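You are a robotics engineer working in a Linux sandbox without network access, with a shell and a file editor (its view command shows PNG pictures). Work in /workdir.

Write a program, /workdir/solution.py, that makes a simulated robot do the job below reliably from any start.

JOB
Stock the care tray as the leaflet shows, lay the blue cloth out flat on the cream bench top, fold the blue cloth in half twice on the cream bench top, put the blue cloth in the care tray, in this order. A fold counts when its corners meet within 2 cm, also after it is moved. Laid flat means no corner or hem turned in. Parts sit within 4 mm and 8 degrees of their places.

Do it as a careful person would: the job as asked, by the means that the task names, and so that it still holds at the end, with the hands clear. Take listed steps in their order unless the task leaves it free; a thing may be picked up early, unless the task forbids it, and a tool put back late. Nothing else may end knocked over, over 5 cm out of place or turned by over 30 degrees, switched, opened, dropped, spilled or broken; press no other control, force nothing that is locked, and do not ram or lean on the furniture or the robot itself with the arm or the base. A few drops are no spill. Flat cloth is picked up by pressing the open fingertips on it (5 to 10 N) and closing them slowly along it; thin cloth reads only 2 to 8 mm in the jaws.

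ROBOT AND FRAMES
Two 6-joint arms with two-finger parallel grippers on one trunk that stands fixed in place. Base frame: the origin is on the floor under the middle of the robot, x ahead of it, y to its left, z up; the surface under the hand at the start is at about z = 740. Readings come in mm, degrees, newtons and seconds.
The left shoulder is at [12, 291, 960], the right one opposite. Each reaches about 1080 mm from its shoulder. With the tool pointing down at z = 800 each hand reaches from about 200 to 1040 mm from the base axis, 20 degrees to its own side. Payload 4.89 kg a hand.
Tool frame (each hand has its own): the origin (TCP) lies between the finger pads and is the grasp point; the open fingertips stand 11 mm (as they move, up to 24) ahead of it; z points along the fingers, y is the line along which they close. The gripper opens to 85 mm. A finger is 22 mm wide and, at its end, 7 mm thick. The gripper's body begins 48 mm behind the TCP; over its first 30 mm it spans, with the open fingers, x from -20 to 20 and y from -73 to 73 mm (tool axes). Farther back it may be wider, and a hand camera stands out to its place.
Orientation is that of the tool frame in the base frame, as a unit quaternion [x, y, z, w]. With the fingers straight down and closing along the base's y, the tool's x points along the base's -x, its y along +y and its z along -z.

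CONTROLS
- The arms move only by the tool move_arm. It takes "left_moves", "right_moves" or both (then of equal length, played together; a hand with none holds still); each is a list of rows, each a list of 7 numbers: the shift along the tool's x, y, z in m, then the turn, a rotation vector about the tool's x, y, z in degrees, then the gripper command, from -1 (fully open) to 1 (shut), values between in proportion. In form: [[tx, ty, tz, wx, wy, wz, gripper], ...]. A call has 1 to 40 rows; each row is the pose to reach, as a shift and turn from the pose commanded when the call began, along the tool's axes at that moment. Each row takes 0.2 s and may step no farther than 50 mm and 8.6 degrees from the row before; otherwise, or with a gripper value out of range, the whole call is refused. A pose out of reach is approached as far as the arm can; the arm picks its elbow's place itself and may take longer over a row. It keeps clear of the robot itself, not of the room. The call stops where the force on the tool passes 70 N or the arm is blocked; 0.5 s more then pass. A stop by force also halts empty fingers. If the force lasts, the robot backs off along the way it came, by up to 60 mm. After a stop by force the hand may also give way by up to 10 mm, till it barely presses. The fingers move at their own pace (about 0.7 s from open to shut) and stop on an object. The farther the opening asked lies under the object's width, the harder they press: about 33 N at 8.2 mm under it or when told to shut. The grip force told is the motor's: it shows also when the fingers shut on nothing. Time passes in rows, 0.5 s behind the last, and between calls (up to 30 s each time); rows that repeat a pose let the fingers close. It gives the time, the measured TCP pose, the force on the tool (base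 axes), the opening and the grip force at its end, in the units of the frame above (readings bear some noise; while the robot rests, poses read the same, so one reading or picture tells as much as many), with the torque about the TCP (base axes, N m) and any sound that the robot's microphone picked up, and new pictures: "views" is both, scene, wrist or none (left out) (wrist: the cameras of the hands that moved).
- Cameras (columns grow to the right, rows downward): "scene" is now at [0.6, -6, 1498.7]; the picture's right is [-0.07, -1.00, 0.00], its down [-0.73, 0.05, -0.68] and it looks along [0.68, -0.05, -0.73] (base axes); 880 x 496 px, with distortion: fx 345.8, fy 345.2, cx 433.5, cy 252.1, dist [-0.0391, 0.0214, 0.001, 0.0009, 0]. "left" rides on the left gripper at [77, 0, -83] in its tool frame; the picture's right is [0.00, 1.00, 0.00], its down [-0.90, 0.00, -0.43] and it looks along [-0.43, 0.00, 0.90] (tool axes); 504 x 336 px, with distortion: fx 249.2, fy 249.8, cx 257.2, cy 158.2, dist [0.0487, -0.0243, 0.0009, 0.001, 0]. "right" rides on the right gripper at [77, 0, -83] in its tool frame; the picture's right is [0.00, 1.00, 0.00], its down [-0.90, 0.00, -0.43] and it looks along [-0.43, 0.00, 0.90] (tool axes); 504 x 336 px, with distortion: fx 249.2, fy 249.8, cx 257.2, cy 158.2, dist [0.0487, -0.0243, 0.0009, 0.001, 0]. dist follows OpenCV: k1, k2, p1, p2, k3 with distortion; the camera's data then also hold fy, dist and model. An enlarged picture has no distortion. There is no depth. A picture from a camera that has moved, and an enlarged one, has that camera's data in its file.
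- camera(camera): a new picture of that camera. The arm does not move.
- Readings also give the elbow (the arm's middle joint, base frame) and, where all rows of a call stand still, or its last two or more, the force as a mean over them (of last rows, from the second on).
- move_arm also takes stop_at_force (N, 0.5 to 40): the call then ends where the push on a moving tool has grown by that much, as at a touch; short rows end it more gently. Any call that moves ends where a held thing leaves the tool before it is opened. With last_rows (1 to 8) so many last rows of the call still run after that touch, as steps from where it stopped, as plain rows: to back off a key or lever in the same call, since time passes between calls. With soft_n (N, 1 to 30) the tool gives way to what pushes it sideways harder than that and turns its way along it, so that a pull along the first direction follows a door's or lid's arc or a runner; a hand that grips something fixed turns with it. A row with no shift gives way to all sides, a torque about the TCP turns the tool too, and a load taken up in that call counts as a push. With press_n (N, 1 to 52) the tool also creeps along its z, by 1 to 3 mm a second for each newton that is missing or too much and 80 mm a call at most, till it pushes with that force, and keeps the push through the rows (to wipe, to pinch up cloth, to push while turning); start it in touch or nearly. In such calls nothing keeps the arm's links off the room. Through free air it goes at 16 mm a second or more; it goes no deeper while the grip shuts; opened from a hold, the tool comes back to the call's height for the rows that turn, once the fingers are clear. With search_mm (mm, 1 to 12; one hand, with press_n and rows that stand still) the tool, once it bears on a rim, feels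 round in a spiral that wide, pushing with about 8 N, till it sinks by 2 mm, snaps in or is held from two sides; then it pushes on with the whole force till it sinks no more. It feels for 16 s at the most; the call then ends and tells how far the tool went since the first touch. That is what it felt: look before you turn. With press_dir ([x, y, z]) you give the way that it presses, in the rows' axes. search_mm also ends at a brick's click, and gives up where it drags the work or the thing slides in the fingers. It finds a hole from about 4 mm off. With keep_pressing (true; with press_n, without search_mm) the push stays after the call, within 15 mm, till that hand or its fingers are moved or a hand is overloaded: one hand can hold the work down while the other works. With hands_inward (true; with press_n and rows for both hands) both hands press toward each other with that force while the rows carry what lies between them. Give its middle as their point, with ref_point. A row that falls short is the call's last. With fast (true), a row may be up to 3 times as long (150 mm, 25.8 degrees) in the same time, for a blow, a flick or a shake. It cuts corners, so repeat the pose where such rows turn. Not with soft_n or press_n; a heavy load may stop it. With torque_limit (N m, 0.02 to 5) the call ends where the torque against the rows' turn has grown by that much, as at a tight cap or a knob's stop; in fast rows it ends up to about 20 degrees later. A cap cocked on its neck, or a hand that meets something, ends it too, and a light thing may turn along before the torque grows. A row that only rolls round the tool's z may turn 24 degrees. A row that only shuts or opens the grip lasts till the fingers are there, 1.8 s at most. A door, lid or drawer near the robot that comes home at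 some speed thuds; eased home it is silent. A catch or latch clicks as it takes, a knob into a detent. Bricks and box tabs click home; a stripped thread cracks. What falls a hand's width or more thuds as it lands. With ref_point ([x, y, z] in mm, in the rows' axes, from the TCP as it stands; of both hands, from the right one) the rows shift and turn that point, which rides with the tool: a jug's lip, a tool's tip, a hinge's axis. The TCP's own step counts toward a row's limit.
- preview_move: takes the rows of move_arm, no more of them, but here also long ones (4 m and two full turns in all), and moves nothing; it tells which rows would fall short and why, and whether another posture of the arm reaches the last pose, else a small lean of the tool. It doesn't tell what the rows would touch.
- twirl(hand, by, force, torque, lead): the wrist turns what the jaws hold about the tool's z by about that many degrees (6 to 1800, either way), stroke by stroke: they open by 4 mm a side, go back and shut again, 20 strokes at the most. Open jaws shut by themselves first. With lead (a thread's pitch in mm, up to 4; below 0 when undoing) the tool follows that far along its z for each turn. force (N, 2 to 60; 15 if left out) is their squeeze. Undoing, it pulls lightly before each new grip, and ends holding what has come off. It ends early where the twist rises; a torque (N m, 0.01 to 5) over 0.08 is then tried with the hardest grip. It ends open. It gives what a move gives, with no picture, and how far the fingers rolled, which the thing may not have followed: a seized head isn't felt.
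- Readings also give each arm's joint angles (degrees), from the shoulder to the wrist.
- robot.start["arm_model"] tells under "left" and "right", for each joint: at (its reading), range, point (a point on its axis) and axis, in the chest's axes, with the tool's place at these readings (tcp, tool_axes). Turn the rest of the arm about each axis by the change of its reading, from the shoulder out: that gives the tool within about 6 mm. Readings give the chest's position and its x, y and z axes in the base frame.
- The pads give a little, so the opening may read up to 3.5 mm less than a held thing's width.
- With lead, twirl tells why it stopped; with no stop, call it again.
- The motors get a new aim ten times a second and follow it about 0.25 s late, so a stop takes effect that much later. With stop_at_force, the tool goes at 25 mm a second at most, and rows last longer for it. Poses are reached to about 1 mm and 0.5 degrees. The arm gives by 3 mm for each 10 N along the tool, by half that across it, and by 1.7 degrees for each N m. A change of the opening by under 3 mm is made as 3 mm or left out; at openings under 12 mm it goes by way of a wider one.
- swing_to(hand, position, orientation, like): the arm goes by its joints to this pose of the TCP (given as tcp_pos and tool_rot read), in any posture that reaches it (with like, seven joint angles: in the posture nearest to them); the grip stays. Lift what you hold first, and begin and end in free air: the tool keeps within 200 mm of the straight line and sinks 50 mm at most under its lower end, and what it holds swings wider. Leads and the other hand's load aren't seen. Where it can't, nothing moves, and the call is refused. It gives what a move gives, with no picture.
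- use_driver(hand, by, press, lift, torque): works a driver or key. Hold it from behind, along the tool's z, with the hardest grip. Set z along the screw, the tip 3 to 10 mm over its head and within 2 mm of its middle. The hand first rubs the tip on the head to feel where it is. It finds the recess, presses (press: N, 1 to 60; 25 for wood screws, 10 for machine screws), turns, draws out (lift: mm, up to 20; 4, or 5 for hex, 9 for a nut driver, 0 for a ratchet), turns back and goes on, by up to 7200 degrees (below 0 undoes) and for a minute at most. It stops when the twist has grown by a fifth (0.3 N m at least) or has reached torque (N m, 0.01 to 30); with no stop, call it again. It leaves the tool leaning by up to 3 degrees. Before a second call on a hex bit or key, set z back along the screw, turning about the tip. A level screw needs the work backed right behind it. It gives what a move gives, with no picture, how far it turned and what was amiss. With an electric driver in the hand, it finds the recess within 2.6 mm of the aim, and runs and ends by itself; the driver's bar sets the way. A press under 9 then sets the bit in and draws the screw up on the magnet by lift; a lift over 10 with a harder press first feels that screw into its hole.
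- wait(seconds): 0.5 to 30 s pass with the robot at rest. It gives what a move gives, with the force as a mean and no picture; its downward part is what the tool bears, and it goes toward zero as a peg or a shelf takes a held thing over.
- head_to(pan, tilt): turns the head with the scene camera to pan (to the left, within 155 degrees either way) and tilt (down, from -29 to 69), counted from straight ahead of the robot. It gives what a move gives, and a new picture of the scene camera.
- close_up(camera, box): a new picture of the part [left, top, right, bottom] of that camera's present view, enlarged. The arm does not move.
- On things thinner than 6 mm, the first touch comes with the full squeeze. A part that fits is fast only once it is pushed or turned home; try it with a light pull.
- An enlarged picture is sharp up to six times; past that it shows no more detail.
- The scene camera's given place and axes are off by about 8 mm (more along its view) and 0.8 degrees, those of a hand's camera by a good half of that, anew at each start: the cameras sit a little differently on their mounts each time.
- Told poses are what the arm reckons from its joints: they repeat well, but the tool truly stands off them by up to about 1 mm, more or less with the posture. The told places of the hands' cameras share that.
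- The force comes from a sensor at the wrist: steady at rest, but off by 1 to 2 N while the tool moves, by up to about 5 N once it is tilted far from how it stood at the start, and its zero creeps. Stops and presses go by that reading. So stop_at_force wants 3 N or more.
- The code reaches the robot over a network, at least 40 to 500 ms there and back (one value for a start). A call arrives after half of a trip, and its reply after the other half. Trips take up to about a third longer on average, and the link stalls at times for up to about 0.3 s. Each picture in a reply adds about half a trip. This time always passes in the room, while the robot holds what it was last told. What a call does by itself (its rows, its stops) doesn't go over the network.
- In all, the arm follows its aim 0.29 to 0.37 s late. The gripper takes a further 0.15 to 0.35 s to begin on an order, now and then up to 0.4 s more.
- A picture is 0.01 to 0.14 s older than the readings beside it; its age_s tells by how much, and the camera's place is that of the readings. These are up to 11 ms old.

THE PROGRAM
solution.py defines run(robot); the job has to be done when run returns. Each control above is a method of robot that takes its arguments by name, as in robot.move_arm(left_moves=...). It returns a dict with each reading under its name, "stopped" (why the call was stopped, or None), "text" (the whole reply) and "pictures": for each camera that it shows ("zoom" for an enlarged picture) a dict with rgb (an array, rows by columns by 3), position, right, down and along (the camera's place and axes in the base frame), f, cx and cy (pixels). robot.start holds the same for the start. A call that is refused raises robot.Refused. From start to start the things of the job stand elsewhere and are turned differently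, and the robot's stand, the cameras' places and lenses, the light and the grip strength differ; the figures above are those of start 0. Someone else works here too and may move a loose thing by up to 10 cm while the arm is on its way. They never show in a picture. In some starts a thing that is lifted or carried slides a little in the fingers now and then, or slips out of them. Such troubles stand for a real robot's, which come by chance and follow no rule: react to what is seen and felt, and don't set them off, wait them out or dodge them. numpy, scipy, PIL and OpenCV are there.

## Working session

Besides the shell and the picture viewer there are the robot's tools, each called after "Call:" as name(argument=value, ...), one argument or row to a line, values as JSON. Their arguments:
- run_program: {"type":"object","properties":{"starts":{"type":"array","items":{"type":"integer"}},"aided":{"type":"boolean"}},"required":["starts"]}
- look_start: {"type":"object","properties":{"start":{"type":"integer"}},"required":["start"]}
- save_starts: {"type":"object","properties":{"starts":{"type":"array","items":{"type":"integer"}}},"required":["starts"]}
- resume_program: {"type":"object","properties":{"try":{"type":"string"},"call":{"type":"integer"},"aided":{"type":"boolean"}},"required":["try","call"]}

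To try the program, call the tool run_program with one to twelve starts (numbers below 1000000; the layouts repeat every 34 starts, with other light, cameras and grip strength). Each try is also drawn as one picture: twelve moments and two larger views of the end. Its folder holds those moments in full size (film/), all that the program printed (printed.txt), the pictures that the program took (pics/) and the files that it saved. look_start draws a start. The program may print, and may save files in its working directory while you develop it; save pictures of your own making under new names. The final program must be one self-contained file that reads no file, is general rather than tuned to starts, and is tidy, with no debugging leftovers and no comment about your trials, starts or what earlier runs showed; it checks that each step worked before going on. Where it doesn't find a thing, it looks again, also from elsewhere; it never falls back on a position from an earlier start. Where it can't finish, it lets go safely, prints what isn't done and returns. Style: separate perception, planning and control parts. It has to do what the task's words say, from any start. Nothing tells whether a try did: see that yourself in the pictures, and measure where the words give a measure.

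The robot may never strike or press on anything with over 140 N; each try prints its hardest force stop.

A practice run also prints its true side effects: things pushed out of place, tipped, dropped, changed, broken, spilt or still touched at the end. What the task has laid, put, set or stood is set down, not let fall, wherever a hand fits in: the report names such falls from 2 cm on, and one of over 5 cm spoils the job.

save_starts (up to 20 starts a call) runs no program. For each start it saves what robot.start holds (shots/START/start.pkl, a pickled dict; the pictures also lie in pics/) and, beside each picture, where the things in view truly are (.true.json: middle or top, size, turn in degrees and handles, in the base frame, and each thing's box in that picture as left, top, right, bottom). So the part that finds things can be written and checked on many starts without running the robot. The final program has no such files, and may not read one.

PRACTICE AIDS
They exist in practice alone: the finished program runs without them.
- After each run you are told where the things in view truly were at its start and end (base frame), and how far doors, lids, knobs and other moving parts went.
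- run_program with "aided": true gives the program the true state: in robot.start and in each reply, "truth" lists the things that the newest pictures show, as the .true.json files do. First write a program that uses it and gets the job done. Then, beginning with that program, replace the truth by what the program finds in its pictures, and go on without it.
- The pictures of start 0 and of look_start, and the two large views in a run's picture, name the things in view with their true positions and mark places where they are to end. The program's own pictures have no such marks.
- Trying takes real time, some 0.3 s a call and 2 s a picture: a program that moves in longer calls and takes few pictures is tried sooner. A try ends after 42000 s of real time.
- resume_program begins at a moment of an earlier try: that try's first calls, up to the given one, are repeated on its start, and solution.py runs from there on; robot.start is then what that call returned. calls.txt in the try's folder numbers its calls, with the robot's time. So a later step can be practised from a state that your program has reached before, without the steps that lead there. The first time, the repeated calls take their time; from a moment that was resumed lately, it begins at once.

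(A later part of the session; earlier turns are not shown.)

```bash
cd /workdir && cat src/e_items.py src/f_cloth.py; cat src/b_things.py | head -90
```

```text
# An item's place: the middle of its bottom and the direction from there to its top.
Item = namedtuple("Item", "kind foot axis")


def colour_maps(view, reference, kind):
    shade = shades(cv2.GaussianBlur(view.rgb, (0, 0), 0.8), reference)
    return {colour: likeness(shade, colour).astype(np.float32) for colour in {band[4] for band in kind.bands} | {"white"}}


def item_scores(view, maps, kind, feet, axis):
    """How well each of the item's colours is seen, and no more of it beside the item, for each of the feet."""
    def seen(colour, points):
        pixels = view.project(points).astype(np.float32)
        return ndimage.map_coordinates(maps[colour], pixels.T[::-1], order=0, cval=0.0)

    sight = view.eye - (feet + axis * kind.height / 2)
    across = sight - np.outer(sight @ axis, axis)
    sideways = np.linalg.norm(across, axis=1)
    toward = across / np.maximum(sideways, 1.0)[:, None]
    side = np.cross(axis, toward)
    slant = np.clip((sideways - kind.radius) / np.linalg.norm(sight, axis=1) * 5 - 1, 0, 1)
    facing = np.clip(sight @ axis / np.linalg.norm(sight, axis=1) * 2.5, 0, 1)
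    top, top_radius, top_colour = feet + axis * kind.height, kind.bands[-1][3], kind.bands[-1][4]
    samples = [(top_colour, 2 * facing, np.mean([seen(top_colour, top + 0.6 * top_radius * way) for way in (toward, -toward, side, -side)], 0),
                np.max([seen(top_colour, top + (top_radius + 4) * way) for way in (-toward, side, -side)], 0))]
    for low, high, low_radius, high_radius, colour in kind.bands:
        for height in np.linspace(low, high, 2 + int((high - low) / 13))[:-1] + min(7.0, (high - low) / 4):
            middle, labelled = feet + axis * height, kind.label and kind.label[0] - 6 < height < kind.label[1] + 12
            surface = [middle + (low_radius + high_radius) / 2 * (0.85 * toward + 0.5 * way) for way in (side, -side)]
            own = np.mean([np.maximum(seen(colour, each), 0.6 * seen("white", each) if labelled else 0) for each in surface], 0)
            spill = np.max([seen(colour, middle + (low_radius + 4) * way) for way in (side, -side)], 0)
            samples.append((colour, np.maximum(slant, low_radius != high_radius) * (0.4 if labelled else 1.0), own, spill))
    scores = view.shows(top) * view.shows(feet + axis * kind.height / 2) * 1.0
    colours = {band[4] for band in kind.bands}
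    for colour in colours:
        weights, own, spill = np.array([sample[1:] for sample in samples if sample[0] == colour]).swapaxes(0, 1)
        fit = ((weights * own * (1 - spill * (0.5 if colour == "white" else 1))).sum(0) + 0.1) / (weights.sum(0) + 0.3)
        scores = scores * fit ** (1 / len(colours))
    return scores


def spot_item(views, references, kind, middles, axes):
    """The score and the item for the best of the offered middles and axes."""
    pixels = views[0].project(middles)
    middles = middles[((pixels > 0) & (pixels < views[0].size)).all(1)]
    maps = [colour_maps(view, reference, kind) for view, reference in zip(views, references)]
    best = (0.0, None)
    for axis in axes if len(middles) else ():
        feet = middles - axis * kind.height / 2
        scores = np.mean([item_scores(view, each, kind, feet, axis) for view, each in zip(views, maps)], 0)
        if scores.max() > best[0]:
            best = (float(scores.max()), Item(kind, feet[np.argmax(scores)], axis))
    return best


def postures(kind, places):
    """Middles and axes for an item that stands on the places, for one that lies on them, and for one that leans."""
    yaws = range(0, 360, 15)
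    yield places + UP * kind.height / 2, [UP]
    yield places + UP * kind.radius, [heading(yaw) for yaw in yaws]
    yield (np.vstack([places * (1, 1, 0) + UP * (BENCH_Z + height) for height in range(22, 60, 6)]),
           [direction(yaw, rise) for yaw in yaws for rise in (-42, -28, -14, 14, 28, 42, 56, 70)])


def item_contour(item, eye):
    """Points on the item's outline as seen from the eye, with the directions across that outline."""
    kind, foot, axis = item
    level = float((eye - foot) @ axis)
    across = eye - foot - level * axis
    toward = unit(across)
    side = cross(axis, toward)
    points, normals = [], []

    def rim(height, radius, near):
        edge = math.acos(min(radius / max(norm(across), 1.0), 1.0))
        for angle in np.linspace(-0.8, 0.8, 17) * (edge if near else math.pi - edge) + (0 if near else math.pi):
            radial = math.cos(angle) * toward + math.sin(angle) * side
            points.append(foot + axis * height + radial * radius)
            normal = unit(cross(cross(axis, radial), points[-1] - eye))
            normals.append(normal if normal @ radial > 0 else -normal)

    for low, high, radius, high_radius, _ in kind.bands:
        if radius == high_radius and norm(across) > 1.5 * radius:
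            near = radius / norm(across)
            for sign in (-1, 1):
                radial = near * toward + sign * math.sqrt(1 - near * near) * side
                for height in np.linspace(low + 3, high - 3, 3 + int((high - low) / 6)):
                    points.append(foot + axis * height + radial * radius)
                    normals.append(radial)
    first, last = kind.bands[0], kind.bands[-1]
    rim(kind.height - 0.5, last[3] - 0.4, level < kind.height)
    if norm(across) > 1.5 * kind.radius:
        rim(0.7, first[2] - 0.4, level > 0)
        if last[4] != first[4]:
            rim(last[0], last[2], True)
    return np.array(points), np.array(normals)


def contour_offsets(view, tray, item, reach):
    """Points of the item's outline that the tray does not hide, their normals, how far off the edges are, and their steps."""
    points, normals = item_contour(item, view.eye)
    pixels, steps = find_edges(view, points, normals, reach)
    rays = view.rays(pixels)
    rays *= (((points - view.eye) * rays).sum(1) / (rays * rays).sum(1))[:, None]
    seen = ~tray.hides(points, view.eye)
    return points[seen], normals[seen], ((view.eye + rays - points) * normals).sum(1)[seen], steps[seen]


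def fit_item(views, tray, item, shift, tilt):
    """Fits the item's outline. shift and tilt, by the base's axes, say how far it may be from the guess.

    Returns the item and the share of its outline that was found."""
    trust = 0.3 / np.r_[shift, np.radians(tilt) * np.ones(3)]
    moved = np.zeros(6)
    for reach in (5.0, 3.0, 1.5, 1.0):
        seen = [contour_offsets(view, tray, item, reach) for view in views]
        points, normals, offsets, steps = map(np.concatenate, zip(*seen))
        middle = item.foot + item.axis * item.kind.hold
        design = np.hstack([normals, np.cross(points - middle, normals)])
        clear = np.clip(steps / 0.06, 0, 1) * (steps > 0.012)
        change = robust_step(design, offsets, clear, trust, moved, reach * np.array([2.0, 1.0, 0.5, 0.25, 0.25]))
        moved += change
        axis = unit(rotation(np.degrees(change[3:])) @ item.axis)
        item = Item(item.kind, middle + change[:3] - axis * item.kind.hold, axis)
    return item, np.sum((abs(offsets - design @ change) < 0.6) & (steps > 0.012)) / max(len(steps), 20 * len(views))


def middle_of(item):
    return item.foot + item.axis * item.kind.height / 2


def upright(item):
    return rise_of(item.axis) > 82


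def locate_item(views, references, tray, guess, middles):
    """The item near the guess or with one of the middles, and the share of its outline that is seen."""
    kind, yaw, rise = guess.kind, bearing(guess.axis), rise_of(guess.axis)
    if upright(guess):
        axes, freedom = [UP], ((6, 6, 0.2), 0.1)
    elif abs(rise) < 5 or len(views) == 1:
        axes, freedom = [direction(yaw + turn, rise) for turn in range(-12, 13, 4)], ((6, 6, 0.2), (0.3, 0.3, 10))
    else:
        axes = [direction(yaw + turn, rise + more) for turn in range(-12, 13, 6) for more in range(-10, 11, 5)]
        middles, freedom = np.vstack([middles + UP * height for height in range(-6, 7, 3)]), ((6, 6, 6), 10)
    best = (0.0, None, 0.0)
    for start in filter(None, (guess, spot_item(views, references, kind, middles, axes)[1])):
        sight = unit(at(start.foot - views[0].eye if upright(start) else start.axis))
        for shift in (0, -6, 6, -12, 12):
            item, share = fit_item(views, tray, start._replace(foot=start.foot + shift * sight), *freedom)
            score = share > best[2] - 0.15 and spot_item(views, references, kind, middle_of(item)[None], [item.axis])[0]
            if score > 0.2 and share + 0.7 * score > best[0]:
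                best = (share + 0.7 * score, item, share)
    return best[1:]


def label_votes(view, reference, item):
    """For each degree round the item: up to +1 where this view shows its label, down to -1 where its bare body."""
    kind = item.kind
    _, outward = ring(item.foot, kind.radius, 360)
    heights = np.linspace(*kind.label[:2], 14)
    shade = shades(view.colours(item.foot + kind.radius * outward + heights[:, None, None] * UP), reference)
    colourless = np.exp(-0.5 * ((shade[..., 1] / 0.08) ** 2 + (shade[..., 2] / 0.14) ** 2))
    white = np.nan_to_num(colourless * np.interp(shade[..., 0], (-0.72, -0.52), (0, 1)))
    squarely = outward @ unit(view.eye - item.foot - UP * heights.mean())
    return (2 * np.percentile(white, 85, axis=0) - 1) * np.clip(squarely * 4 - 0.6, 0, 1)


def label_bearing(kind, votes):
    """The middle of the label, or None while the votes leave it open."""
    fits = ndimage.convolve1d(votes, np.ones(kind.label[2]), mode="wrap")
    best = int(np.argmax(fits))
    rival = fits[abs(wrap(np.arange(360) - best)) > 12].max()
    return float(best) if fits[best] > rival + 2 else None


def item_skin(view, item):
    """How the colours change along the item's side that faces the camera, by height and angle."""
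    kind, foot, axis = item
    toward = unit(cross(cross(axis, view.eye - foot), axis))
    heights, angles = np.arange(-1.5, kind.height + 5), np.radians(np.arange(-36, 37, 6))
    radii = np.interp(heights, [z for band in kind.bands for z in band[:2]], [r for band in kind.bands for r in band[2:4]])
    outward = np.outer(np.cos(angles), toward) + np.outer(np.sin(angles), cross(axis, toward))
    seen = tones(view.colours(foot + heights[:, None, None] * axis + radii[:, None, None] * outward))
    return seen[3:] - seen[:-3]


def item_slide(view, item, skin):
    """How far the item has slid along its axis, away from its top, since its skin was seen."""
    slides = np.arange(-6.0, min(item.kind.height - item.kind.hold + 18, 40))
    errors = [np.nanmean(abs(item_skin(view, item._replace(foot=item.foot - slide * item.axis)) - skin)[3:]) for slide in slides]
    return float(slides[np.nanargmin(errors * np.where(slides, 1.3 + 0.01 * abs(slides), 1))])


def right_way_round(views, item):
    """The item, or the same with its ends swapped if the joint under its cap is seen at the other end."""
    kind, joint = item.kind, item.kind.bands[-1][0]

    def evidence(each):
        changes = [abs(item_skin(view, each)[joint - 3:joint + 4].mean(2)) for view in views]
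        return np.percentile(np.nan_to_num(changes).max(1), 10)

    if upright(item) or kind.bands[0][4] != kind.bands[-1][4]:
        return item
    return max(item, Item(kind, item.foot + kind.height * item.axis, -item.axis), key=evidence)


def blueness(view, reference, points):
    """About 1 where the view shows the cloth's colour at the points, about 0 elsewhere, NaN out of sight."""
    shade = shades(view.colours(points), reference)
    return np.minimum((shade[..., 2] - shade[..., 1]) / 0.76, shade[..., 2] / 0.3)


def largest_part(mask):
    labels, count = ndimage.label(mask)
    return labels == 1 + np.argmax(np.bincount(labels.ravel())[1:]) if count else mask


def spot_cloth(view, reference, bench):
    """Points of the bench top that the cloth covers in a view from afar."""
    corners = [bench.point(u, v) for u in (-20, BENCH_DEPTH) for v in (-BENCH_WIDTH / 2, BENCH_WIDTH / 2)]
    plan = Plan(np.min(corners, 0), np.max(corners, 0), BENCH_Z + 10, 5.0)
    blue = (np.nan_to_num(blueness(view, reference, plan.points)) > 0.55) & (bench.inset(plan.points) > 0)
    points = plan.points[largest_part(ndimage.binary_opening(blue))]
    return points if len(points) > 150 else None


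# A corner that lacks this much of its tip is turned in.
SMALLEST_EAR = 8.0
# A place to pinch, with the bearing from there into the cloth.
Pinch = namedtuple("Pinch", "point inward")
# A point of the outline: its index there, its angle, and how much it is like a corner that lies flat (0 to 1).
Tip = namedtuple("Tip", "point inward index angle squareness")


class Outline:
    """The cloth as seen from above: points 1 mm apart, running anticlockwise."""

    def __init__(self, plan, blue):
        mask = ndimage.binary_fill_holes(largest_part(ndimage.binary_opening(np.nan_to_num(blue) > 0.5)))
        self.area = float(mask.sum()) * plan.step ** 2
        self.whole = self.area > 4000 and not (ndimage.binary_dilation(mask, iterations=5) & np.isnan(blue)).any()
        if self.area > 500:
            self.centre = plan.points[mask].mean(0)
            border = max(cv2.findContours(mask.astype(np.uint8), cv2.RETR_EXTERNAL, cv2.CHAIN_APPROX_NONE)[0], key=len)
            points = plan.place(ndimage.gaussian_filter1d(border[:, 0, ::-1].astype(float), 1.0, axis=0, mode="wrap"))
            if np.cross(points - self.centre, np.roll(points, -1, 0) - self.centre)[:, 2].sum() < 0:
                points = points[::-1]
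            runs = np.cumsum(np.linalg.norm(points - np.roll(points, 1, 0), axis=1))
            self.points = np.column_stack([np.interp(np.arange(runs[-1]), runs, each, period=runs[-1]) for each in points.T])
            self.tips = self._tips()

    def run(self, first, count):
        return self.points[(first + np.arange(min(count, 0), max(count, 0))) % len(self.points)]

    def _tips(self):
        ahead, behind = (np.roll(self.points, shift, 0) - self.points for shift in (-25, 25))
        angles = np.degrees(np.arctan2(np.cross(ahead, behind)[:, 2], (ahead * behind).sum(1))) % 360
        tips = []
        for index in np.flatnonzero((angles == ndimage.minimum_filter1d(angles, 41, mode="wrap")) & (angles < 148)):
            point = self.points[index]
            legs = [self.run(index + 8 * way, 70 * way) for way in (1, -1)]
            lines = [fit_line(leg) for leg in legs]
            ways = [way * np.sign(way @ (middle - point)) for middle, way in lines]
            angle = (bearing(ways[1]) - bearing(ways[0])) % 360
            bent = max(abs(np.cross(np.vstack([leg, point]) - middle, way)[:, 2]).max()
                       for leg, (middle, way) in zip(legs, lines))
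            squareness = math.exp(-0.5 * ((angle - 90) / 12) ** 2 - 0.5 * (bent / 5) ** 2)
            tips.append(Tip(point, bearing(ahead[index]) + angles[index] / 2, int(index), float(angles[index]), squareness))
        return tips

    def edge(self, index):
        """Any point of the outline, as a tip."""
        points = self.run(index - 15, 31)
        return Tip(points[15], bearing(points[-1] - points[0]) + 90, index % len(self.points), 180.0, 0.0)

    def bulge(self, first, last):
        """How far the outline strays from the straight line, on its way from one tip to another."""
        points = self.run(first.index, (last.index - first.index) % len(self.points))
        return float(abs(np.cross(points - first.point, unit(last.point - first.point))[:, 2]).max())

    def quadrangle(self):
        """The corners of the four lines that fit the outline, anticlockwise, and the outline's distances from them."""
        box = cv2.boxPoints(cv2.minAreaRect(self.points[:, :2].astype(np.float32)))
        corners = sorted((at(corner, self.centre[2]) for corner in box), key=lambda corner: bearing(corner - self.centre))
        for _ in range(3):
            sides = np.array([side_distance(self.points, corners[i], corners[(i + 1) % 4]) for i in range(4)])
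            lines = []
            for i in range(4):
                own = self.points[sides.argmin(0) == i]
                lines.append(fit_line(own, 3.0) if len(own) > 10 else (corners[i], unit(corners[(i + 1) % 4] - corners[i])))
            corners = [meeting(lines[i - 1], lines[i]) for i in range(4)]
        return np.array(corners), np.min([side_distance(self.points, corners[i - 1], corners[i]) for i in range(4)], 0)

    def nearest(self, point):
        return self.points[np.argmin(np.linalg.norm(self.points - point, axis=1))]

    def corners(self):
        """Its four corners, anticlockwise, on the bench top; of a corner that is turned in, the middle of the crease."""
        corners = []
        for corner in self.quadrangle()[0]:
            outermost, nearest = self.points[np.argmax(self.points @ unit(corner - self.centre))], self.nearest(corner)
            corners.append(at(nearest if apart(nearest, corner) > 7 and (corner - outermost) @ (corner - self.centre) > 0
                              else outermost, BENCH_Z))
        return np.array(corners)

    def whole_corner(self, corner):
        """Where the hems beside a corner meet."""
        index = int(np.argmin(np.linalg.norm(self.points - corner, axis=1)))
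        for skipped in (24, 45):
            hems = [fit_line(self.run(index + skipped * way, 40 * way)) for way in (1, -1)]
            if abs(hems[0][1] @ hems[1][1]) < 0.45:
                break
        return at(meeting(*hems), BENCH_Z)

    def bluntness(self, corner):
        """How much is missing of the tip at a corner."""
        tip = self.whole_corner(corner)
        return apart(self.nearest(tip), tip) * np.sign((tip - corner) @ at(corner - self.centre))

    def is_open(self):
        """Whether it shows four corners, so that smoothing can do the rest."""
        corners = self.corners()
        return (self.area > 0.82 * CLOTH_SIDE ** 2 and min(side_lengths(corners)) > 0.8 * CLOTH_SIDE
                and max(map(self.bluntness, corners)) < 50)

    def is_flat(self, leeway=0.0):
        """Whether it is the whole square, with no corner or hem turned in."""
        corners = self.corners()
        return (self.area > (CLOTH_SIDE - 1.5 - leeway) ** 2 and min(side_lengths(corners)) > CLOTH_SIDE - 5 - 2 * leeway
                and abs(apart(*corners[::2]) - apart(*corners[1::2])) < 14 + 6 * leeway and max(map(self.bluntness, corners)) < SMALLEST_EAR)

    def is_oblong(self, width, length, leeway):
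        """Whether it has the shape of the cloth folded to this size with its corners together."""
        sides = np.array(side_lengths(self.quadrangle()[0]))
        excess = min((np.roll(sides, first) - (width, length) * 2 for first in (0, 1)), key=norm)
        return -16 < excess.min() and excess.max() < leeway and 0.93 < self.area / (width * length) < 1.14

    def agrees(self, views, references):
        """Whether the views show the cloth just inside this outline and none just outside it."""
        points = self.points[::5]
        outward = np.cross(np.roll(points, -2, 0) - np.roll(points, 2, 0), UP)
        outward *= 9 / np.linalg.norm(outward, axis=1, keepdims=True)
        wrong, seen = 0, 0
        for view, reference in zip(views, references):
            shown = view.shows(points - outward) & view.shows(points + outward)
            bare = likeness(shades(view.colours(points - outward), reference), "bench") > 0.1
            wrong += (shown & (bare | (blueness(view, reference, points + outward) > 0.7))).sum()
            seen += shown.sum()
        note("agrees", wrong, seen)
        return wrong <= 0.3 * seen


def corners_from(outline, side):
    """The outline's corners, beginning with those of the side that faces a bearing."""
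    corners = outline.corners()
    facings = [bearing(last - first) - 90 for first, last in zip(corners, np.roll(corners, -1, 0))]
    return np.roll(corners, -np.argmin(abs(wrap(np.array(facings) - side))), 0)


def side_lengths(corners):
    return [apart(first, last) for first, last in zip(corners, np.roll(corners, -1, 0))]


def fit_line(points, tolerance=None):
    """A point of the best line and its direction; with a tolerance, points farther off count less."""
    weights = np.ones(len(points))
    for _ in range(4 if tolerance else 1):
        middle = weights @ points / weights.sum()
        way = np.linalg.svd((points - middle) * np.sqrt(weights)[:, None], full_matrices=False)[2][0]
        weights = 1 / (1 + (np.cross(points - middle, way)[:, 2] / (tolerance or 1)) ** 2) ** 2
    return middle, way


def meeting(first, second):
    return first[0] + first[1] * cross(second[0] - first[0], second[1])[2] / (cross(first[1], second[1])[2] or 1e-6)


def side_distance(points, first, last):
    share = np.clip((points - first) @ (last - first) / max(norm(last - first) ** 2, 1e-6), 0, 1)
    return np.linalg.norm(points - first - share[:, None] * (last - first), axis=1)


def see_cloth(views, references, near, bench, z=BENCH_Z + 2):
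    """The cloth's outline from views that may each show a part of it; the first view that shows a place counts."""
    plan = Plan.around(near, 380, z, 1.0)
    blue = np.full(plan.points.shape[:2], np.nan)
    for view, reference in zip(views, references):
        seen = blueness(view, reference, plan.points)
        seen[~(view.shows(plan.points))] = np.nan
        blue = np.where(np.isnan(blue), seen, blue)
    blue[bench.inset(plan.points) < -40] = 0
    return Outline(plan, blue)


def corner_drift(view, reference, corner, outward):
    """How far a corner of the cloth, which points toward a bearing, has moved. Nothing if it is not in plain sight."""
    plan = Plan.around(corner, 28, BENCH_Z + 2, 0.5)
    points = plan.points[largest_part(ndimage.binary_opening(np.nan_to_num(blueness(view, reference, plan.points)) > 0.5, iterations=3))]
    if len(points) > 200:
        tip = points[np.argmax(points @ heading(outward))]
        if apart(tip, corner) < 22 and view.shows(ring(tip, 5, 8)[0]).all():
            return at(tip - corner)
    return np.zeros(3)


# ======================================================================================
# The things of the job
# ======================================================================================

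# bands: (from height, to height, radius at the lower end, at the upper end, colour);
# hole: its place in the tray; hold: height of the grasp; label: lower and upper end of its white field, and the angle that it spans.
Kind = namedtuple("Kind", "name radius height bands hole hold label")

LEAFLET_ORDER = (
    Kind("worktop oil bottle", 20.0, 106.0,
         ((0, 77, 20, 20, "brown"), (77, 91, 20, 10, "brown"), (91, 106, 10.5, 10.5, "black")),
         (105.0, 78.0), 65.0, (30, 50, 153)),
    Kind("wood soap bottle", 16.0, 98.0,
         ((0, 72, 16, 16, "green"), (72, 83, 16, 10, "green"), (83, 98, 10.5, 10.5, "white")),
         (105.0, 26.0), 58.0, (30, 51, 153)),
    Kind("beeswax jar", 24.0, 52.0,
         ((0, 39, 23.5, 23.5, "gold"), (39, 52, 24, 24, "gold")), (105.0, -31.0), 51.0, (7, 23, 149)),
    Kind("touch-up stick", 10.5, 70.0,
         ((0, 50, 10.5, 10.5, "red"), (50, 70, 10.5, 10.5, "red")), (79.0, -87.0), 60.0, None),
    Kind("touch-up pen", 7.0, 72.0,
         ((0, 52, 7, 7, "white"), (52, 72, 7, 7, "black")), (131.0, -87.0), 62.0, None),
)

BENCH_Z = 740.0
BENCH_WIDTH, BENCH_DEPTH = 1300.0, 800.0


class Placed:
    """Something that stands on the bench: u runs along its yaw, v to the left of that."""

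    def __init__(self, centre, yaw):
        self.centre, self.yaw = np.array(centre, float), float(yaw)
        self.axes = np.array([heading(yaw), heading(yaw + 90), UP])

    def point(self, u, v, height=0.0):
        return self.centre + np.array([u, v, height], float) @ self.axes

    def local(self, points):
        return (np.asarray(points, float) - self.centre) @ self.axes.T

    def box_distance(self, points, low, high):
        """Distance from a box given in own axes; negative inside."""
        local = self.local(points)
        out = np.maximum(np.array(low) - local, local - np.array(high))
        return np.linalg.norm(np.maximum(out, 0), axis=-1) + np.minimum(out.max(-1), 0)


def moved_with(poses, before, after):
    """The poses, as they lie to a thing that has been moved."""
    turn = after.axes.T @ before.axes
    return [Pose(after.point(*before.local(pose.p)), turn @ pose.R) for pose in poses]


class Bench(Placed):
    """Placed by the middle of its front edge."""

    def inset(self, points):
        """How far the points lie inside the top's edges."""
        local = self.local(points)
        return np.minimum(np.minimum(local[..., 0], BENCH_DEPTH - local[..., 0]),
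                          BENCH_WIDTH / 2 - abs(local[..., 1]))

    def distance(self, points):
        return self.box_distance(points, (0, -BENCH_WIDTH, -BENCH_Z), (BENCH_DEPTH, BENCH_WIDTH, 0))


class Leaflet(Placed):
    """Placed by the middle of its foot; it leans back toward its yaw."""
    WIDTH, LENGTH, LEAN = 420.0, 297.0, 27.0
    # Its pictures: across, up the sheet, half width, half height, and how brown they are.
    PICTURES = ((153, 190, 36, 16, 1.0), (51, 190, 36, 16, 0.5), (-51, 190, 36, 16, 0.5), (-153, 195, 48, 35, 0.55),
                (153, 70, 48, 33, 0.5), (51, 72, 46, 30, 0.5), (-51, 70, 36, 16, 1.0), (-153, 64, 45, 33, 1.1))

    @classmethod
    def pattern(cls):
        """Points of the sheet and round it in own axes, and how brown each is."""
        across, up = np.mgrid[-250:251:12.5, -20:290:12.5].reshape(2, -1)
        brown = sum(shade * ((abs(across - v) <= width) & (abs(up - h) <= height))
                    for v, h, width, height, shade in cls.PICTURES)
        lean = math.radians(cls.LEAN)
        return np.column_stack([up * math.sin(lean), across, up * math.cos(lean)]), brown

    def distance(self, points):
        lean, local = math.radians(self.LEAN), self.local(points)
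        before = local[..., 2] * math.sin(lean) - local[..., 0] * math.cos(lean)
        return np.maximum(before, self.box_distance(points, (0, -self.WIDTH / 2, -50), (200, self.WIDTH / 2, 275)))
```

```bash
cd /workdir && cat src/z_debug.py; cat lg.sh; cat final.py; ls runs | tail -30; ls runs/076_start61; cat exp/lib.py
```

```text
import traceback, pickle, time
_LOG = open("log.txt", "w")
_C = []
def _fmt(a):
    if isinstance(a, (float, np.floating)): return "%.2f" % a if abs(a) < 10 else "%.1f" % a
    if isinstance(a, np.ndarray): return np.array2string(a, precision=1, suppress_small=True, separator=",", max_line_width=300).replace(" ", "").replace("\n", "")
    if isinstance(a, (tuple, list)): return "(" + " ".join(_fmt(x) for x in a) + ")"
    return str(a)
def note(*a):
    print("%5.0f" % (_C[0].state["clock"] if _C else 0), "#%d" % _N[0], *map(_fmt, a), file=_LOG, flush=True)
_N = [0]
_call = Control.call
def _logged(self, control, **k):
    if not _C: _C.append(self)
    r = _call(self, control, **k); _N[0] += 1
    if r.get("stopped"): note("   STOP", r["stopped"][:150])
    if "sound" in r.get("text", "") or "thud" in r.get("text", ""): note("   SOUND", [l for l in r["text"].split("\n") if "sound" in l or "thud" in l])
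    return r
Control.call = _logged
_play = Control.play
def _played(self, paths, openings=None, **o):
    r = _play(self, paths, openings, **o)
    if "meet the other arm" in self.state["text"]:
        for tag, P in (("now", {h: self.pose(h) for h in HANDS}), ("goal", {h: paths[h][-1] if h in paths else self.pose(h) for h in HANDS})):
            A, B = [self.arms[h].spheres(P[h], self.opening(h)) for h in HANDS]
            D = np.linalg.norm(A[:, None, :3] - B[None, :, :3], axis=2) - A[:, 3:] - B[:, 3]
            note("   MEET", tag, [(round(D.flat[i]), *map(int, np.unravel_index(i, D.shape))) for i in np.argsort(D, axis=None)[:3]], [(P[h].p.round(), P[h].R[:, 2], round(yaw_of(P[h].R))) for h in HANDS], [self.state[h + "_joint angles"] for h in HANDS])
    if r == "fell short": note("   SHORT", {h: _fmt(self.pose(h).p - p[-1].p) for h, p in paths.items()}, [l for l in self.state["text"].split("\n") if not l.startswith(("left_", "right_", "chest", "head", "clock"))])
    return r
Control.play = _played
_travel = Control.travel
def _travelled(self, hand, goal, *a, **k):
    r = _travel(self, hand, goal, *a, **k)
    if r == "no clear way": note("   NOWAY", hand, self.pose(hand).p, goal.p)
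    return r
Control.travel = _travelled
def truth(name):
    for t in _C[0].state.get("truth") or []:
        if t["name"] == name and "centre" in t: return t
_S = [0]
def cloth_truth():
    t = truth("blue cloth")
    if not t: return None
    return t
def show(outline, views):
    _S[0] += 1
    plan = Plan.around(outline.centre, 240, BENCH_Z + 2, 1.0)
    im = np.full(plan.points.shape, np.nan)
    for v in views: im = np.where(np.isnan(im), v.colours(plan.points), im)
    im = np.ascontiguousarray((np.nan_to_num(im) * 1.3).clip(0, 255)[::-1, ::-1, ::-1].astype(np.uint8))
    px = lambda p: (int(479 - plan.cell(p)[1]), int(479 - plan.cell(p)[0]))
    for t in outline.tips:
        cv2.line(im, px(t.point), px(t.point + heading(t.inward) * 16), (0, 255, 255), 1)
        cv2.putText(im, "%d/%d" % (t.angle, t.squareness * 10), px(t.point - heading(t.inward) * 12), 0, 0.5, (0, 0, 0), 1)
    t = cloth_truth(); txt = "%d #%d" % (_S[0], _N[0])
    if t:
        for i, c in enumerate(t["own_corners"]): cv2.circle(im, px(c), 4, (0, 0, 255), 2 if c[2] < 747 else 1)
        txt += " " + str(t.get("lies_open", ""))
        note("TRUE", t.get("lies_open"), np.array(t["own_corners"]))
    if outline.area > 0.78 * 290 ** 2:
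        C = outline.corners()
        note("FACT", outline.area / 290 ** 2, t and t["lies_open"], "sides", np.array(side_lengths(C)).round(), "skew", apart(*C[::2]) - apart(*C[1::2]), "blunt", np.array([outline.bluntness(c) for c in C]).round())
    cv2.putText(im, txt, (4, 26), 0, 0.9, (0, 0, 200), 2)
    cv2.imwrite("cl_%02d.png" % _S[0], im)
    pickle.dump((outline, t), open("cl_%02d.pkl" % _S[0], "wb")) if False else np.save("cl_%02d.npy" % _S[0], outline.points)
def hang(): pass
def own():
    t = truth("blue cloth"); return np.array(t["own_corners"], float) if t else None
def drawn(before, firsts):
    if before is None: return
    _C[0].look("left"); now = own()
    if now is None: return
    f = Placed((firsts["left"].p + firsts["right"].p) / 2, bearing(firsts["left"].p - firsts["right"].p) - 90)
    note("drawn", f.local(before)[:, :2].round(), "du", (f.local(now) - f.local(before))[:, 0].round())
def hung():
    c = _C[0]
    if c.state.get("truth") is None: return
    m = (c.pose("left").p + c.pose("right").p) / 2; c.look_closely("scene", m - UP * 70, 170)
    if own() is not None: note("PIC", _N[0], "hang", Placed(m, bearing(c.pose("left").p - m) - 90).local(own()).round())
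def report(tag, frame, outline):
    C = own(); Q, miss = outline.quadrangle(); K = outline.corners(); k = int(np.argmax([(Q[i] + Q[(i + 1) % 4]) @ frame.axes[0] for i in range(4)]))
    sil = ("sil", np.roll(side_lengths(Q), -k).round(), np.roll(side_lengths(K), -k).round(), miss.max(), outline.area / 290 ** 2)
    if C is None: return note("GAP", tag, *sil)
    L = frame.local(C); D = np.linalg.norm(C[:, None] - C[None], axis=2)
    pairs = sorted((D[i, j], i, j) for i in range(4) for j in range(i))
    if pairs[2][0] > 100:
        out = []
        for d, i, j in sorted(pairs[:2], key=lambda p: -L[p[1], 1]):
            lo, hi = sorted((i, j), key=lambda k: C[k, 2]); out.append((round(d), (L[hi] - L[lo]).round()))
        note("GAP", tag, out, *sil)
    else:
        o = np.argsort(C[:, 2], kind="stable"); note("GAP", tag, round(D.max()), o, (L[o] - L[o[0]])[1:].round(), *sil)
    pickle.dump((tag, frame.centre, frame.yaw, outline.points, C), open("gap_%02d.pkl" % _S[0], "wb"))
def save_cal(robot, control, survey):
    w, st = control.world, robot.start
    pickle.dump((control.mounts, survey.references, [(t.centre, t.yaw) for t in (w.bench, w.tray, w.leaflet)],
                 {"arm_model": st["arm_model"], "chest position": st["chest position"], "pictures": {"scene": {"position": st["pictures"]["scene"]["position"]}}}, True), open("cal.pkl", "wb"))
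def bl(fresh=False):
    if _C[0].state.get("truth") is None: return None
    if fresh: _C[0].look("left")
    o = own(); return None if o is None else _C[0].world.bench.local(o).round()
#!/bin/bash
# usage: lg.sh RUN PATTERN [NLINES]  : filtered logs
cd /workdir; for d in runs/$1; do echo "== ${d#runs/}"; grep -E "$2" $d/log.txt | grep -v "^ *File\|STOP stopped in row .* the force on the tool ch" | sed -E 's/\.0*([], )])/\1/g; s/(worktop|wood|beeswax|touch-up) //; s/^ +//' | cut -c1-${W:-130} | tail -${3:-100}; done
"""builds final/solution.py from src, without the debug lines, and checks names"""
import glob,re,ast,builtins,os,sys
s=''.join(open(f).read() for f in sorted(glob.glob('/workdir/src/[a-x]_*.py')))
pat=re.compile(r'(?<![\w.])(note|truth|show|hang|hung|report|bl|save_cal|own|drawn)\(')
keep=[]
for l in s.split('\n'):
    if pat.search(l):
        if not re.match(r' *(t = truth|t, known = truth|note\(|if .*: note\(|show\(|hung\(|report\(|save_cal\()',l): print('?? ',l)
    else: keep.append(l)
s='\n'.join(keep); os.makedirs('/workdir/final',exist_ok=True); open('/workdir/final/solution.py','w').write(s)
tree=ast.parse(s); G={}; exec(s,G)
loads=[n.id for n in ast.walk(tree) if isinstance(n,ast.Name) and isinstance(n.ctx,ast.Load)]
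attrs=[n.attr for n in ast.walk(tree) if isinstance(n,ast.Attribute) and isinstance(n.ctx,ast.Load)]
print('unused globals',[g for g in G if g not in loads and not g.startswith('__') and g!='run'])
for c in [n for n in tree.body if isinstance(n,ast.ClassDef)]:
    u=[k for k in vars(G[c.name]) if not k.startswith('__') and k not in attrs]
    u+=[n.attr for n in ast.walk(c) if isinstance(n,ast.Attribute) and isinstance(n.ctx,ast.Store) and n.attr not in attrs]
    if u: print('unused in',c.name,u)
for f in [n for n in tree.body if isinstance(n,ast.FunctionDef)]+[m for c in tree.body if isinstance(c,ast.ClassDef) for m in c.body if isinstance(m,ast.FunctionDef)]:
    st={n.id for n in ast.walk(f) if isinstance(n,ast.Name) and isinstance(n.ctx,ast.Store)}|{a.arg for a in ast.walk(f) if isinstance(a,ast.arg)}|{n.name for n in ast.walk(f) if isinstance(n,(ast.FunctionDef,ast.ExceptHandler)) and n is not f and n.name}
    ld={n.id for n in ast.walk(f) if isinstance(n,ast.Name) and isinstance(n.ctx,ast.Load)}
    a=ld-st-set(G)-set(dir(builtins)); b=st-ld-{'_','self','cls'}
    if a or b: print(f.name,'undefined',a,'unused',b)
L=s.split('\n'); print(len(L),'lines; over 130:',sum(len(l)>130 for l in L))
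if 'use' in sys.argv: open('/workdir/solution.py','w').write(s)
072_start42
072_start43
073_start0
073_start1
074_start6
074_start7
075_start44
075_start45
075_start46
075_start47
075_start48
075_start49
075_start50
075_start51
075_start52
075_start53
075_start54
075_start55
076_start56
076_start57
076_start58
076_start59
076_start60
076_start61
076_start62
076_start63
076_start64
076_start65
076_start77
076_start83
cal.pkl
calls.txt
cl_01.npy
cl_01.png
cl_02.npy
cl_02.png
cl_03.npy
cl_03.png
cl_04.npy
cl_04.png
cl_05.npy
cl_05.png
cl_06.npy
cl_06.png
cl_07.npy
cl_07.png
cl_08.npy
cl_08.png
cl_09.npy
cl_09.png
cl_10.npy
cl_10.png
cl_11.npy
cl_11.png
cl_12.npy
cl_12.png
cl_13.npy
cl_13.png
cl_14.npy
cl_14.png
cl_15.npy
cl_15.png
cl_16.npy
cl_16.png
cl_17.npy
cl_17.png
cl_18.npy
cl_18.png
cl_19.npy
cl_19.png
cl_20.npy
cl_20.png
film
film.png
gap_08.pkl
gap_10.pkl
gap_11.pkl
gap_14.pkl
gap_15.pkl
gap_17.pkl
gap_18.pkl
gap_20.pkl
log.txt
pics
printed.txt
solution.py
import sys,pickle,glob,json,time; sys.path.insert(0,'/workdir')
for f in sorted(glob.glob('/workdir/src/[a-y]_*.py')): exec(open(f).read())
from tile import tile
np.set_printoptions(precision=2,suppress=True,linewidth=170)
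Z6=np.zeros(6)
def loadpic(png):
    d=json.load(open(png[:-4]+'.json')); d={k:(np.array(v) if isinstance(v,list) else v) for k,v in d.items()}; d['rgb']=cv2.imread(png)[:,:,::-1]; return d
def note(*a): print(*[np.round(x,2) if isinstance(x,(float,np.ndarray,np.floating)) else x for x in a],end=' ')
def truth(n): return None
from cp import pics
```

```bash
cd /workdir && sed -n 90,149p src/b_things.py; cat src/c_view.py; W=150 ./lg.sh '07[56]_*' 'label|stroke' | paste -sd' ' | sed 's/== /\n/g' | sed -E 's/[0-9]+ #[0-9]+ //g'
```

```text
class Tray(Placed):
    """u runs from the open compartment to the block with the holes."""
    HALF = (155.0, 112.0)
    WALL, RIM, BLOCK_TOP, FLOOR = 8.0, 40.0, 30.0, 6.0
    BLOCK_FROM, PLAY = 55.0, 1.0

    def hole(self, kind, height=BLOCK_TOP):
        return self.point(*kind.hole, height)

    def compartment(self):
        return self.point((self.BLOCK_FROM - self.HALF[0] + self.WALL) / 2, 0, self.FLOOR)

    def footprint_distance(self, points):
        return self.box_distance(points, (-self.HALF[0], -self.HALF[1], -1e3), (*self.HALF, 1e3))

    def holds(self, points):
        """Whether all the points lie over the compartment."""
        return bool((self.footprint_distance(points) < 2 - self.WALL).all() and (self.local(points)[:, 0] < self.BLOCK_FROM + 2).all())

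    def support(self, points):
        """Height over the bench of what lies under the points."""
        block = self.local(points)[..., 0] > self.BLOCK_FROM
        return np.where(self.footprint_distance(points) < 0, np.where(block, self.BLOCK_TOP, self.FLOOR), 0.0)

    def hides(self, points, eye):
        sights = (eye - points) / np.linalg.norm(eye - points, axis=1)[:, None]
        return self.distance(points + np.arange(0, 50, 6)[:, None, None] * sights).min(0) < 2

    def distance(self, points):
        (u, v), wall = self.HALF, self.WALL
        boxes = (((self.BLOCK_FROM, -v, -50), (u, v, self.BLOCK_TOP)), ((-u, -v, -50), (wall - u, v, self.RIM)),
                 ((-u, -v, -50), (self.BLOCK_FROM, wall - v, self.RIM)),
                 ((-u, v - wall, -50), (self.BLOCK_FROM, v, self.RIM)))
        return np.min([self.box_distance(points, *box) for box in boxes], 0)

    @classmethod
    def outline(cls, empty):
        """Points on the top edges in own axes, their outward directions, and which are rims of holes."""
        points, outward, rims = [], [], []
        for kind in empty:
            rim = ring(np.array([*kind.hole, cls.BLOCK_TOP]), kind.radius + cls.PLAY, 32)
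            points += list(rim[0])
            outward += list(rim[1])
            rims += [True] * 32
        (u, v), edges = cls.HALF, []
        for side in (-1, 1):
            for inset in (0, cls.WALL):
                edges.append(((25 - u, side * (v - inset), cls.RIM), (40, side * (v - inset), cls.RIM), (0, side, 0)))
            edges.append(((65, side * v, cls.BLOCK_TOP), (u - 10, side * v, cls.BLOCK_TOP), (0, side, 0)))
        edges += [((inset - u, 25 - v, cls.RIM), (inset - u, v - 25, cls.RIM), (-1, 0, 0)) for inset in (0, cls.WALL)]
        edges.append(((u, 10 - v, cls.BLOCK_TOP), (u, v - 10, cls.BLOCK_TOP), (1, 0, 0)))
        for first, last, direction in edges:
            points += list(np.linspace(first, last, 16))
            outward += [direction] * 16
            rims += [False] * 16
        return np.array(points), np.array(outward, float), np.array(rims)


CLOTH_SIDE = 290.0


# ======================================================================================
# Perception
# ======================================================================================

class View:
    """A picture with its camera. mount corrects the told camera: turn, then shift, in its own axes."""

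    def __init__(self, picture, camera, mount):
        self.camera = camera
        self.rgb = np.asarray(picture["rgb"], np.float32)
        self.told = Pose(np.array(picture["position"], float),
                         np.column_stack([picture["right"], picture["down"], picture["along"]]))
        self.focal = np.array([picture["f"], picture.get("fy", picture["f"])], float)
        self.middle = np.array([picture["cx"], picture["cy"]], float)
        self.dist = np.array(picture["dist"], float) if picture.get("dist") is not None else np.zeros(5)
        self.size = np.array(self.rgb.shape[1::-1])
        self.unhidden = np.ones(self.rgb.shape[:2], np.float32)
        self.remount(mount)

    def hide(self, spheres):
        """Marks the parts of the picture that show the robot, given as spheres."""
        for *centre, radius in spheres:
            depth = (centre - self.eye) @ self.axes[:, 2]
            if depth > max(3 * radius, 0.5 * norm(centre - self.eye)):
                size = (radius + 3) * self.focal[0] / depth
                cv2.circle(self.unhidden, tuple(int(value) for value in self.project(centre)), int(size), 0, -1)
        return self

    def remount(self, mount):
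        self.eye = self.told.p + self.told.R @ mount[3:]
        self.axes = self.told.R @ rotation(mount[:3])

    def project(self, points):
        local = (np.asarray(points, float) - self.eye) @ self.axes
        depth = np.maximum(local[..., 2], 1.0)
        x, y = local[..., 0] / depth, local[..., 1] / depth
        if self.dist.any():
            k1, k2, p1, p2, k3 = self.dist
            r = np.minimum(x * x + y * y, 3.0)
            gain = 1 + r * (k1 + r * (k2 + r * k3))
            x, y = (x * gain + 2 * p1 * x * y + p2 * (r + 2 * x * x),
                    y * gain + p1 * (r + 2 * y * y) + 2 * p2 * x * y)
        return np.stack([x, y], -1) * self.focal + self.middle

    def rays(self, pixels):
        flat = (np.asarray(pixels, float).reshape(-1, 2) - self.middle) / self.focal
        if self.dist.any():
            flat = cv2.undistortPoints(flat[:, None], np.eye(3), self.dist)[:, 0]
        return np.column_stack([flat, np.ones(len(flat))]) @ self.axes.T

    def onto(self, pixels, z):
        """Where the rays through the pixels meet the level plane at z."""
        rays = self.rays(pixels)
        return self.eye + rays * ((z - self.eye[2]) / rays[:, 2])[:, None]

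    def _read(self, layer, points, outside):
        pixels = self.project(points).astype(np.float32)
        sheet = pixels.reshape(-1, pixels.shape[-2], 2) if pixels.ndim > 1 else pixels.reshape(1, 1, 2)
        seen = cv2.remap(layer, sheet, None, cv2.INTER_LINEAR, borderValue=(outside,) * 3)
        return seen.reshape(pixels.shape[:-1] + layer.shape[2:])

    def colours(self, points):
        """Colours seen at an array of points, NaN outside the picture."""
        return self._read(self.rgb, points, np.nan)

    def shows(self, points):
        return self._read(self.unhidden, points, 0.0) > 0.5


class Plan:
    """A level grid for redrawing pictures as seen from above: rows run along x, columns along y."""

    def __init__(self, low, high, z, step):
        self.low, self.z, self.step = np.array(low[:2], float), z, step
        x, y = np.arange(low[0], high[0], step), np.arange(low[1], high[1], step)
        self.points = np.stack(np.broadcast_arrays(x[:, None], y[None, :], float(z)), -1)

    @classmethod
    def around(cls, centre, half, z, step):
        return cls(np.array(centre[:2]) - half, np.array(centre[:2]) + half, z, step)

    def place(self, cells):
        cells = np.asarray(cells, float)
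        return np.concatenate([self.low + cells * self.step, np.full(cells.shape[:-1] + (1,), self.z)], -1)

    def cell(self, points):
        return (np.asarray(points, float)[..., :2] - self.low) / self.step

    def read(self, layer, points, outside=0.0):
        cells = np.moveaxis(self.cell(points), -1, 0)
        return ndimage.map_coordinates(np.asarray(layer, np.float32), cells, order=1, cval=outside)


def tones(rgb):
    return np.log(rgb + 8.0)


def find_edges(view, points, outward, reach, brighter_outside=False):
    """The clearest change of colour within reach of each point, along its outward direction.

    Returns the pixels and the heights of the steps found there; 0 where nothing is seen."""
    pace = min(0.25, reach / 12)
    shifts = np.arange(-reach - 1.0, reach + 1.0 + pace / 2, pace)
    profile = tones(view.colours(points[:, None] + shifts[:, None] * outward[:, None]))
    slope = ndimage.gaussian_filter1d(profile, 0.45 / pace, axis=1, order=1, mode="nearest") / pace
    steps = slope.mean(2) if brighter_outside else np.sqrt((slope ** 2).mean(2))
    steps = np.nan_to_num(steps)
    rows = np.arange(len(points))
    best = np.argmax(steps * np.exp(-0.5 * (shifts / reach) ** 2), 1).clip(1, len(shifts) - 2)
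    before, peak, after = steps[rows, best - 1], steps[rows, best], steps[rows, best + 1]
    between = np.clip(0.5 * (after - before) / np.maximum(2 * peak - before - after, 1e-6), -1, 1)
    found = points + (shifts[best] + between * pace)[:, None] * outward
    return view.project(found), np.where(np.isnan(profile).any((1, 2)), 0.0, peak)


def robust_step(design, offsets, weights, trust, moved, tolerances):
    """The change of parameters that explains most of the offsets; trust holds moved plus the change near zero."""
    change = np.zeros(len(trust))
    for tolerance in tolerances:
        scale = np.sqrt(weights) / (1 + ((offsets - design @ change) / tolerance) ** 2)
        change = np.linalg.lstsq(np.vstack([design * scale[:, None], np.diag(trust)]),
                                 np.r_[offsets * scale, -moved * trust], rcond=None)[0]
    return change

075_start44 label 90 91.0 label 43 44.0 label 109 109.0 label None 123.0 label None 174.0 
075_start45 label 212 215.0 label 133 133.0 label 85 86.0 label None 186.0 label None 204.0 
075_start46 label 320 319.0 label 228 228.0 label 336 336.0 label None 319.0 label None 180.0 
075_start47 label 237 238.0 label 76 79.0 label 155 156.0 label None 21.0 label None 184.0 
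075_start48 label 305 303.0 label 201 205.0 label 111 111.0 label None 350.0 label None 349.0 label None 206.0 
075_start49 label 332 163.0 label 167 163.0 label 27 29.0 label 239 238.0 label None 229.0 label None 177.0 
075_start50 label 34 33.0 label 241 241.0 label 292 291.0 label None 200.0 label None 175.0 
075_start51 label 2 2.00 label 105 107.0 label 191 191.0 label None 166.0 label None 180.0 
075_start52 label 275 275.0 label 44 42.0 label 165 163.0 label 293 292.0 label None 359.0 label None 186.0 
075_start53 label 176 174.0 label 319 321.0 label 62 65.0 label None 357.0 label None 210.0 
075_start54 label 348 347.0 label 205 208.0 label 233 235.0 label None 299.0 label None 154.0 
075_start55 label 335 335.0 label 69 73.0 label 97 98.0 label None 256.0 label None 142.0 
076_start56 label 101 103.0 label 112 113.0 label 78 80.0 label None 323.0 label None 146.0 
076_start57 label 38 28.0 label 40 28.0 label 29 28.0 label 130 130.0 label 338 339.0 label None 122.0 label None 169.0 
076_start58 label 238 241.0 label 24 25.0 label 149 147.0 label None 23.0 label None 183.0 
076_start59 label 334 335.0 label 229 230.0 label 285 283.0 label 249 249.0 label None 229.0 label None 170.0 
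076_start60 label 4 2.00 label 212 213.0 label 260 259.0 label 210 213.0 label None 265.0 label None 165.0 
076_start61 label 61 60.0 label 267 266.0 label 110 111.0 label None 283.0 label None 144.0 
076_start62 label 123 124.0 label 285 284.0 label 208 209.0 label None 117.0 label None 162.0 
076_start63 label 119 120.0 label 55 59.0 label 186 189.0 label None 318.0 label None 186.0 
076_start64 label 296 295.0 label 213 215.0 label 32 27.0 label None 61.0 label None 201.0 
076_start65 label 169 25.0 label 28 25.0 label 146 144.0 label 179 181.0 label None 150.0 label None 202.0 
076_start77 label 296 295.0 label 224 227.0 label 113 113.0 label None 111.0 label None 157.0 
076_start83 label 159 163.0 label 27 29.0 label 239 238.0 label None 229.0 label None 177.0
```

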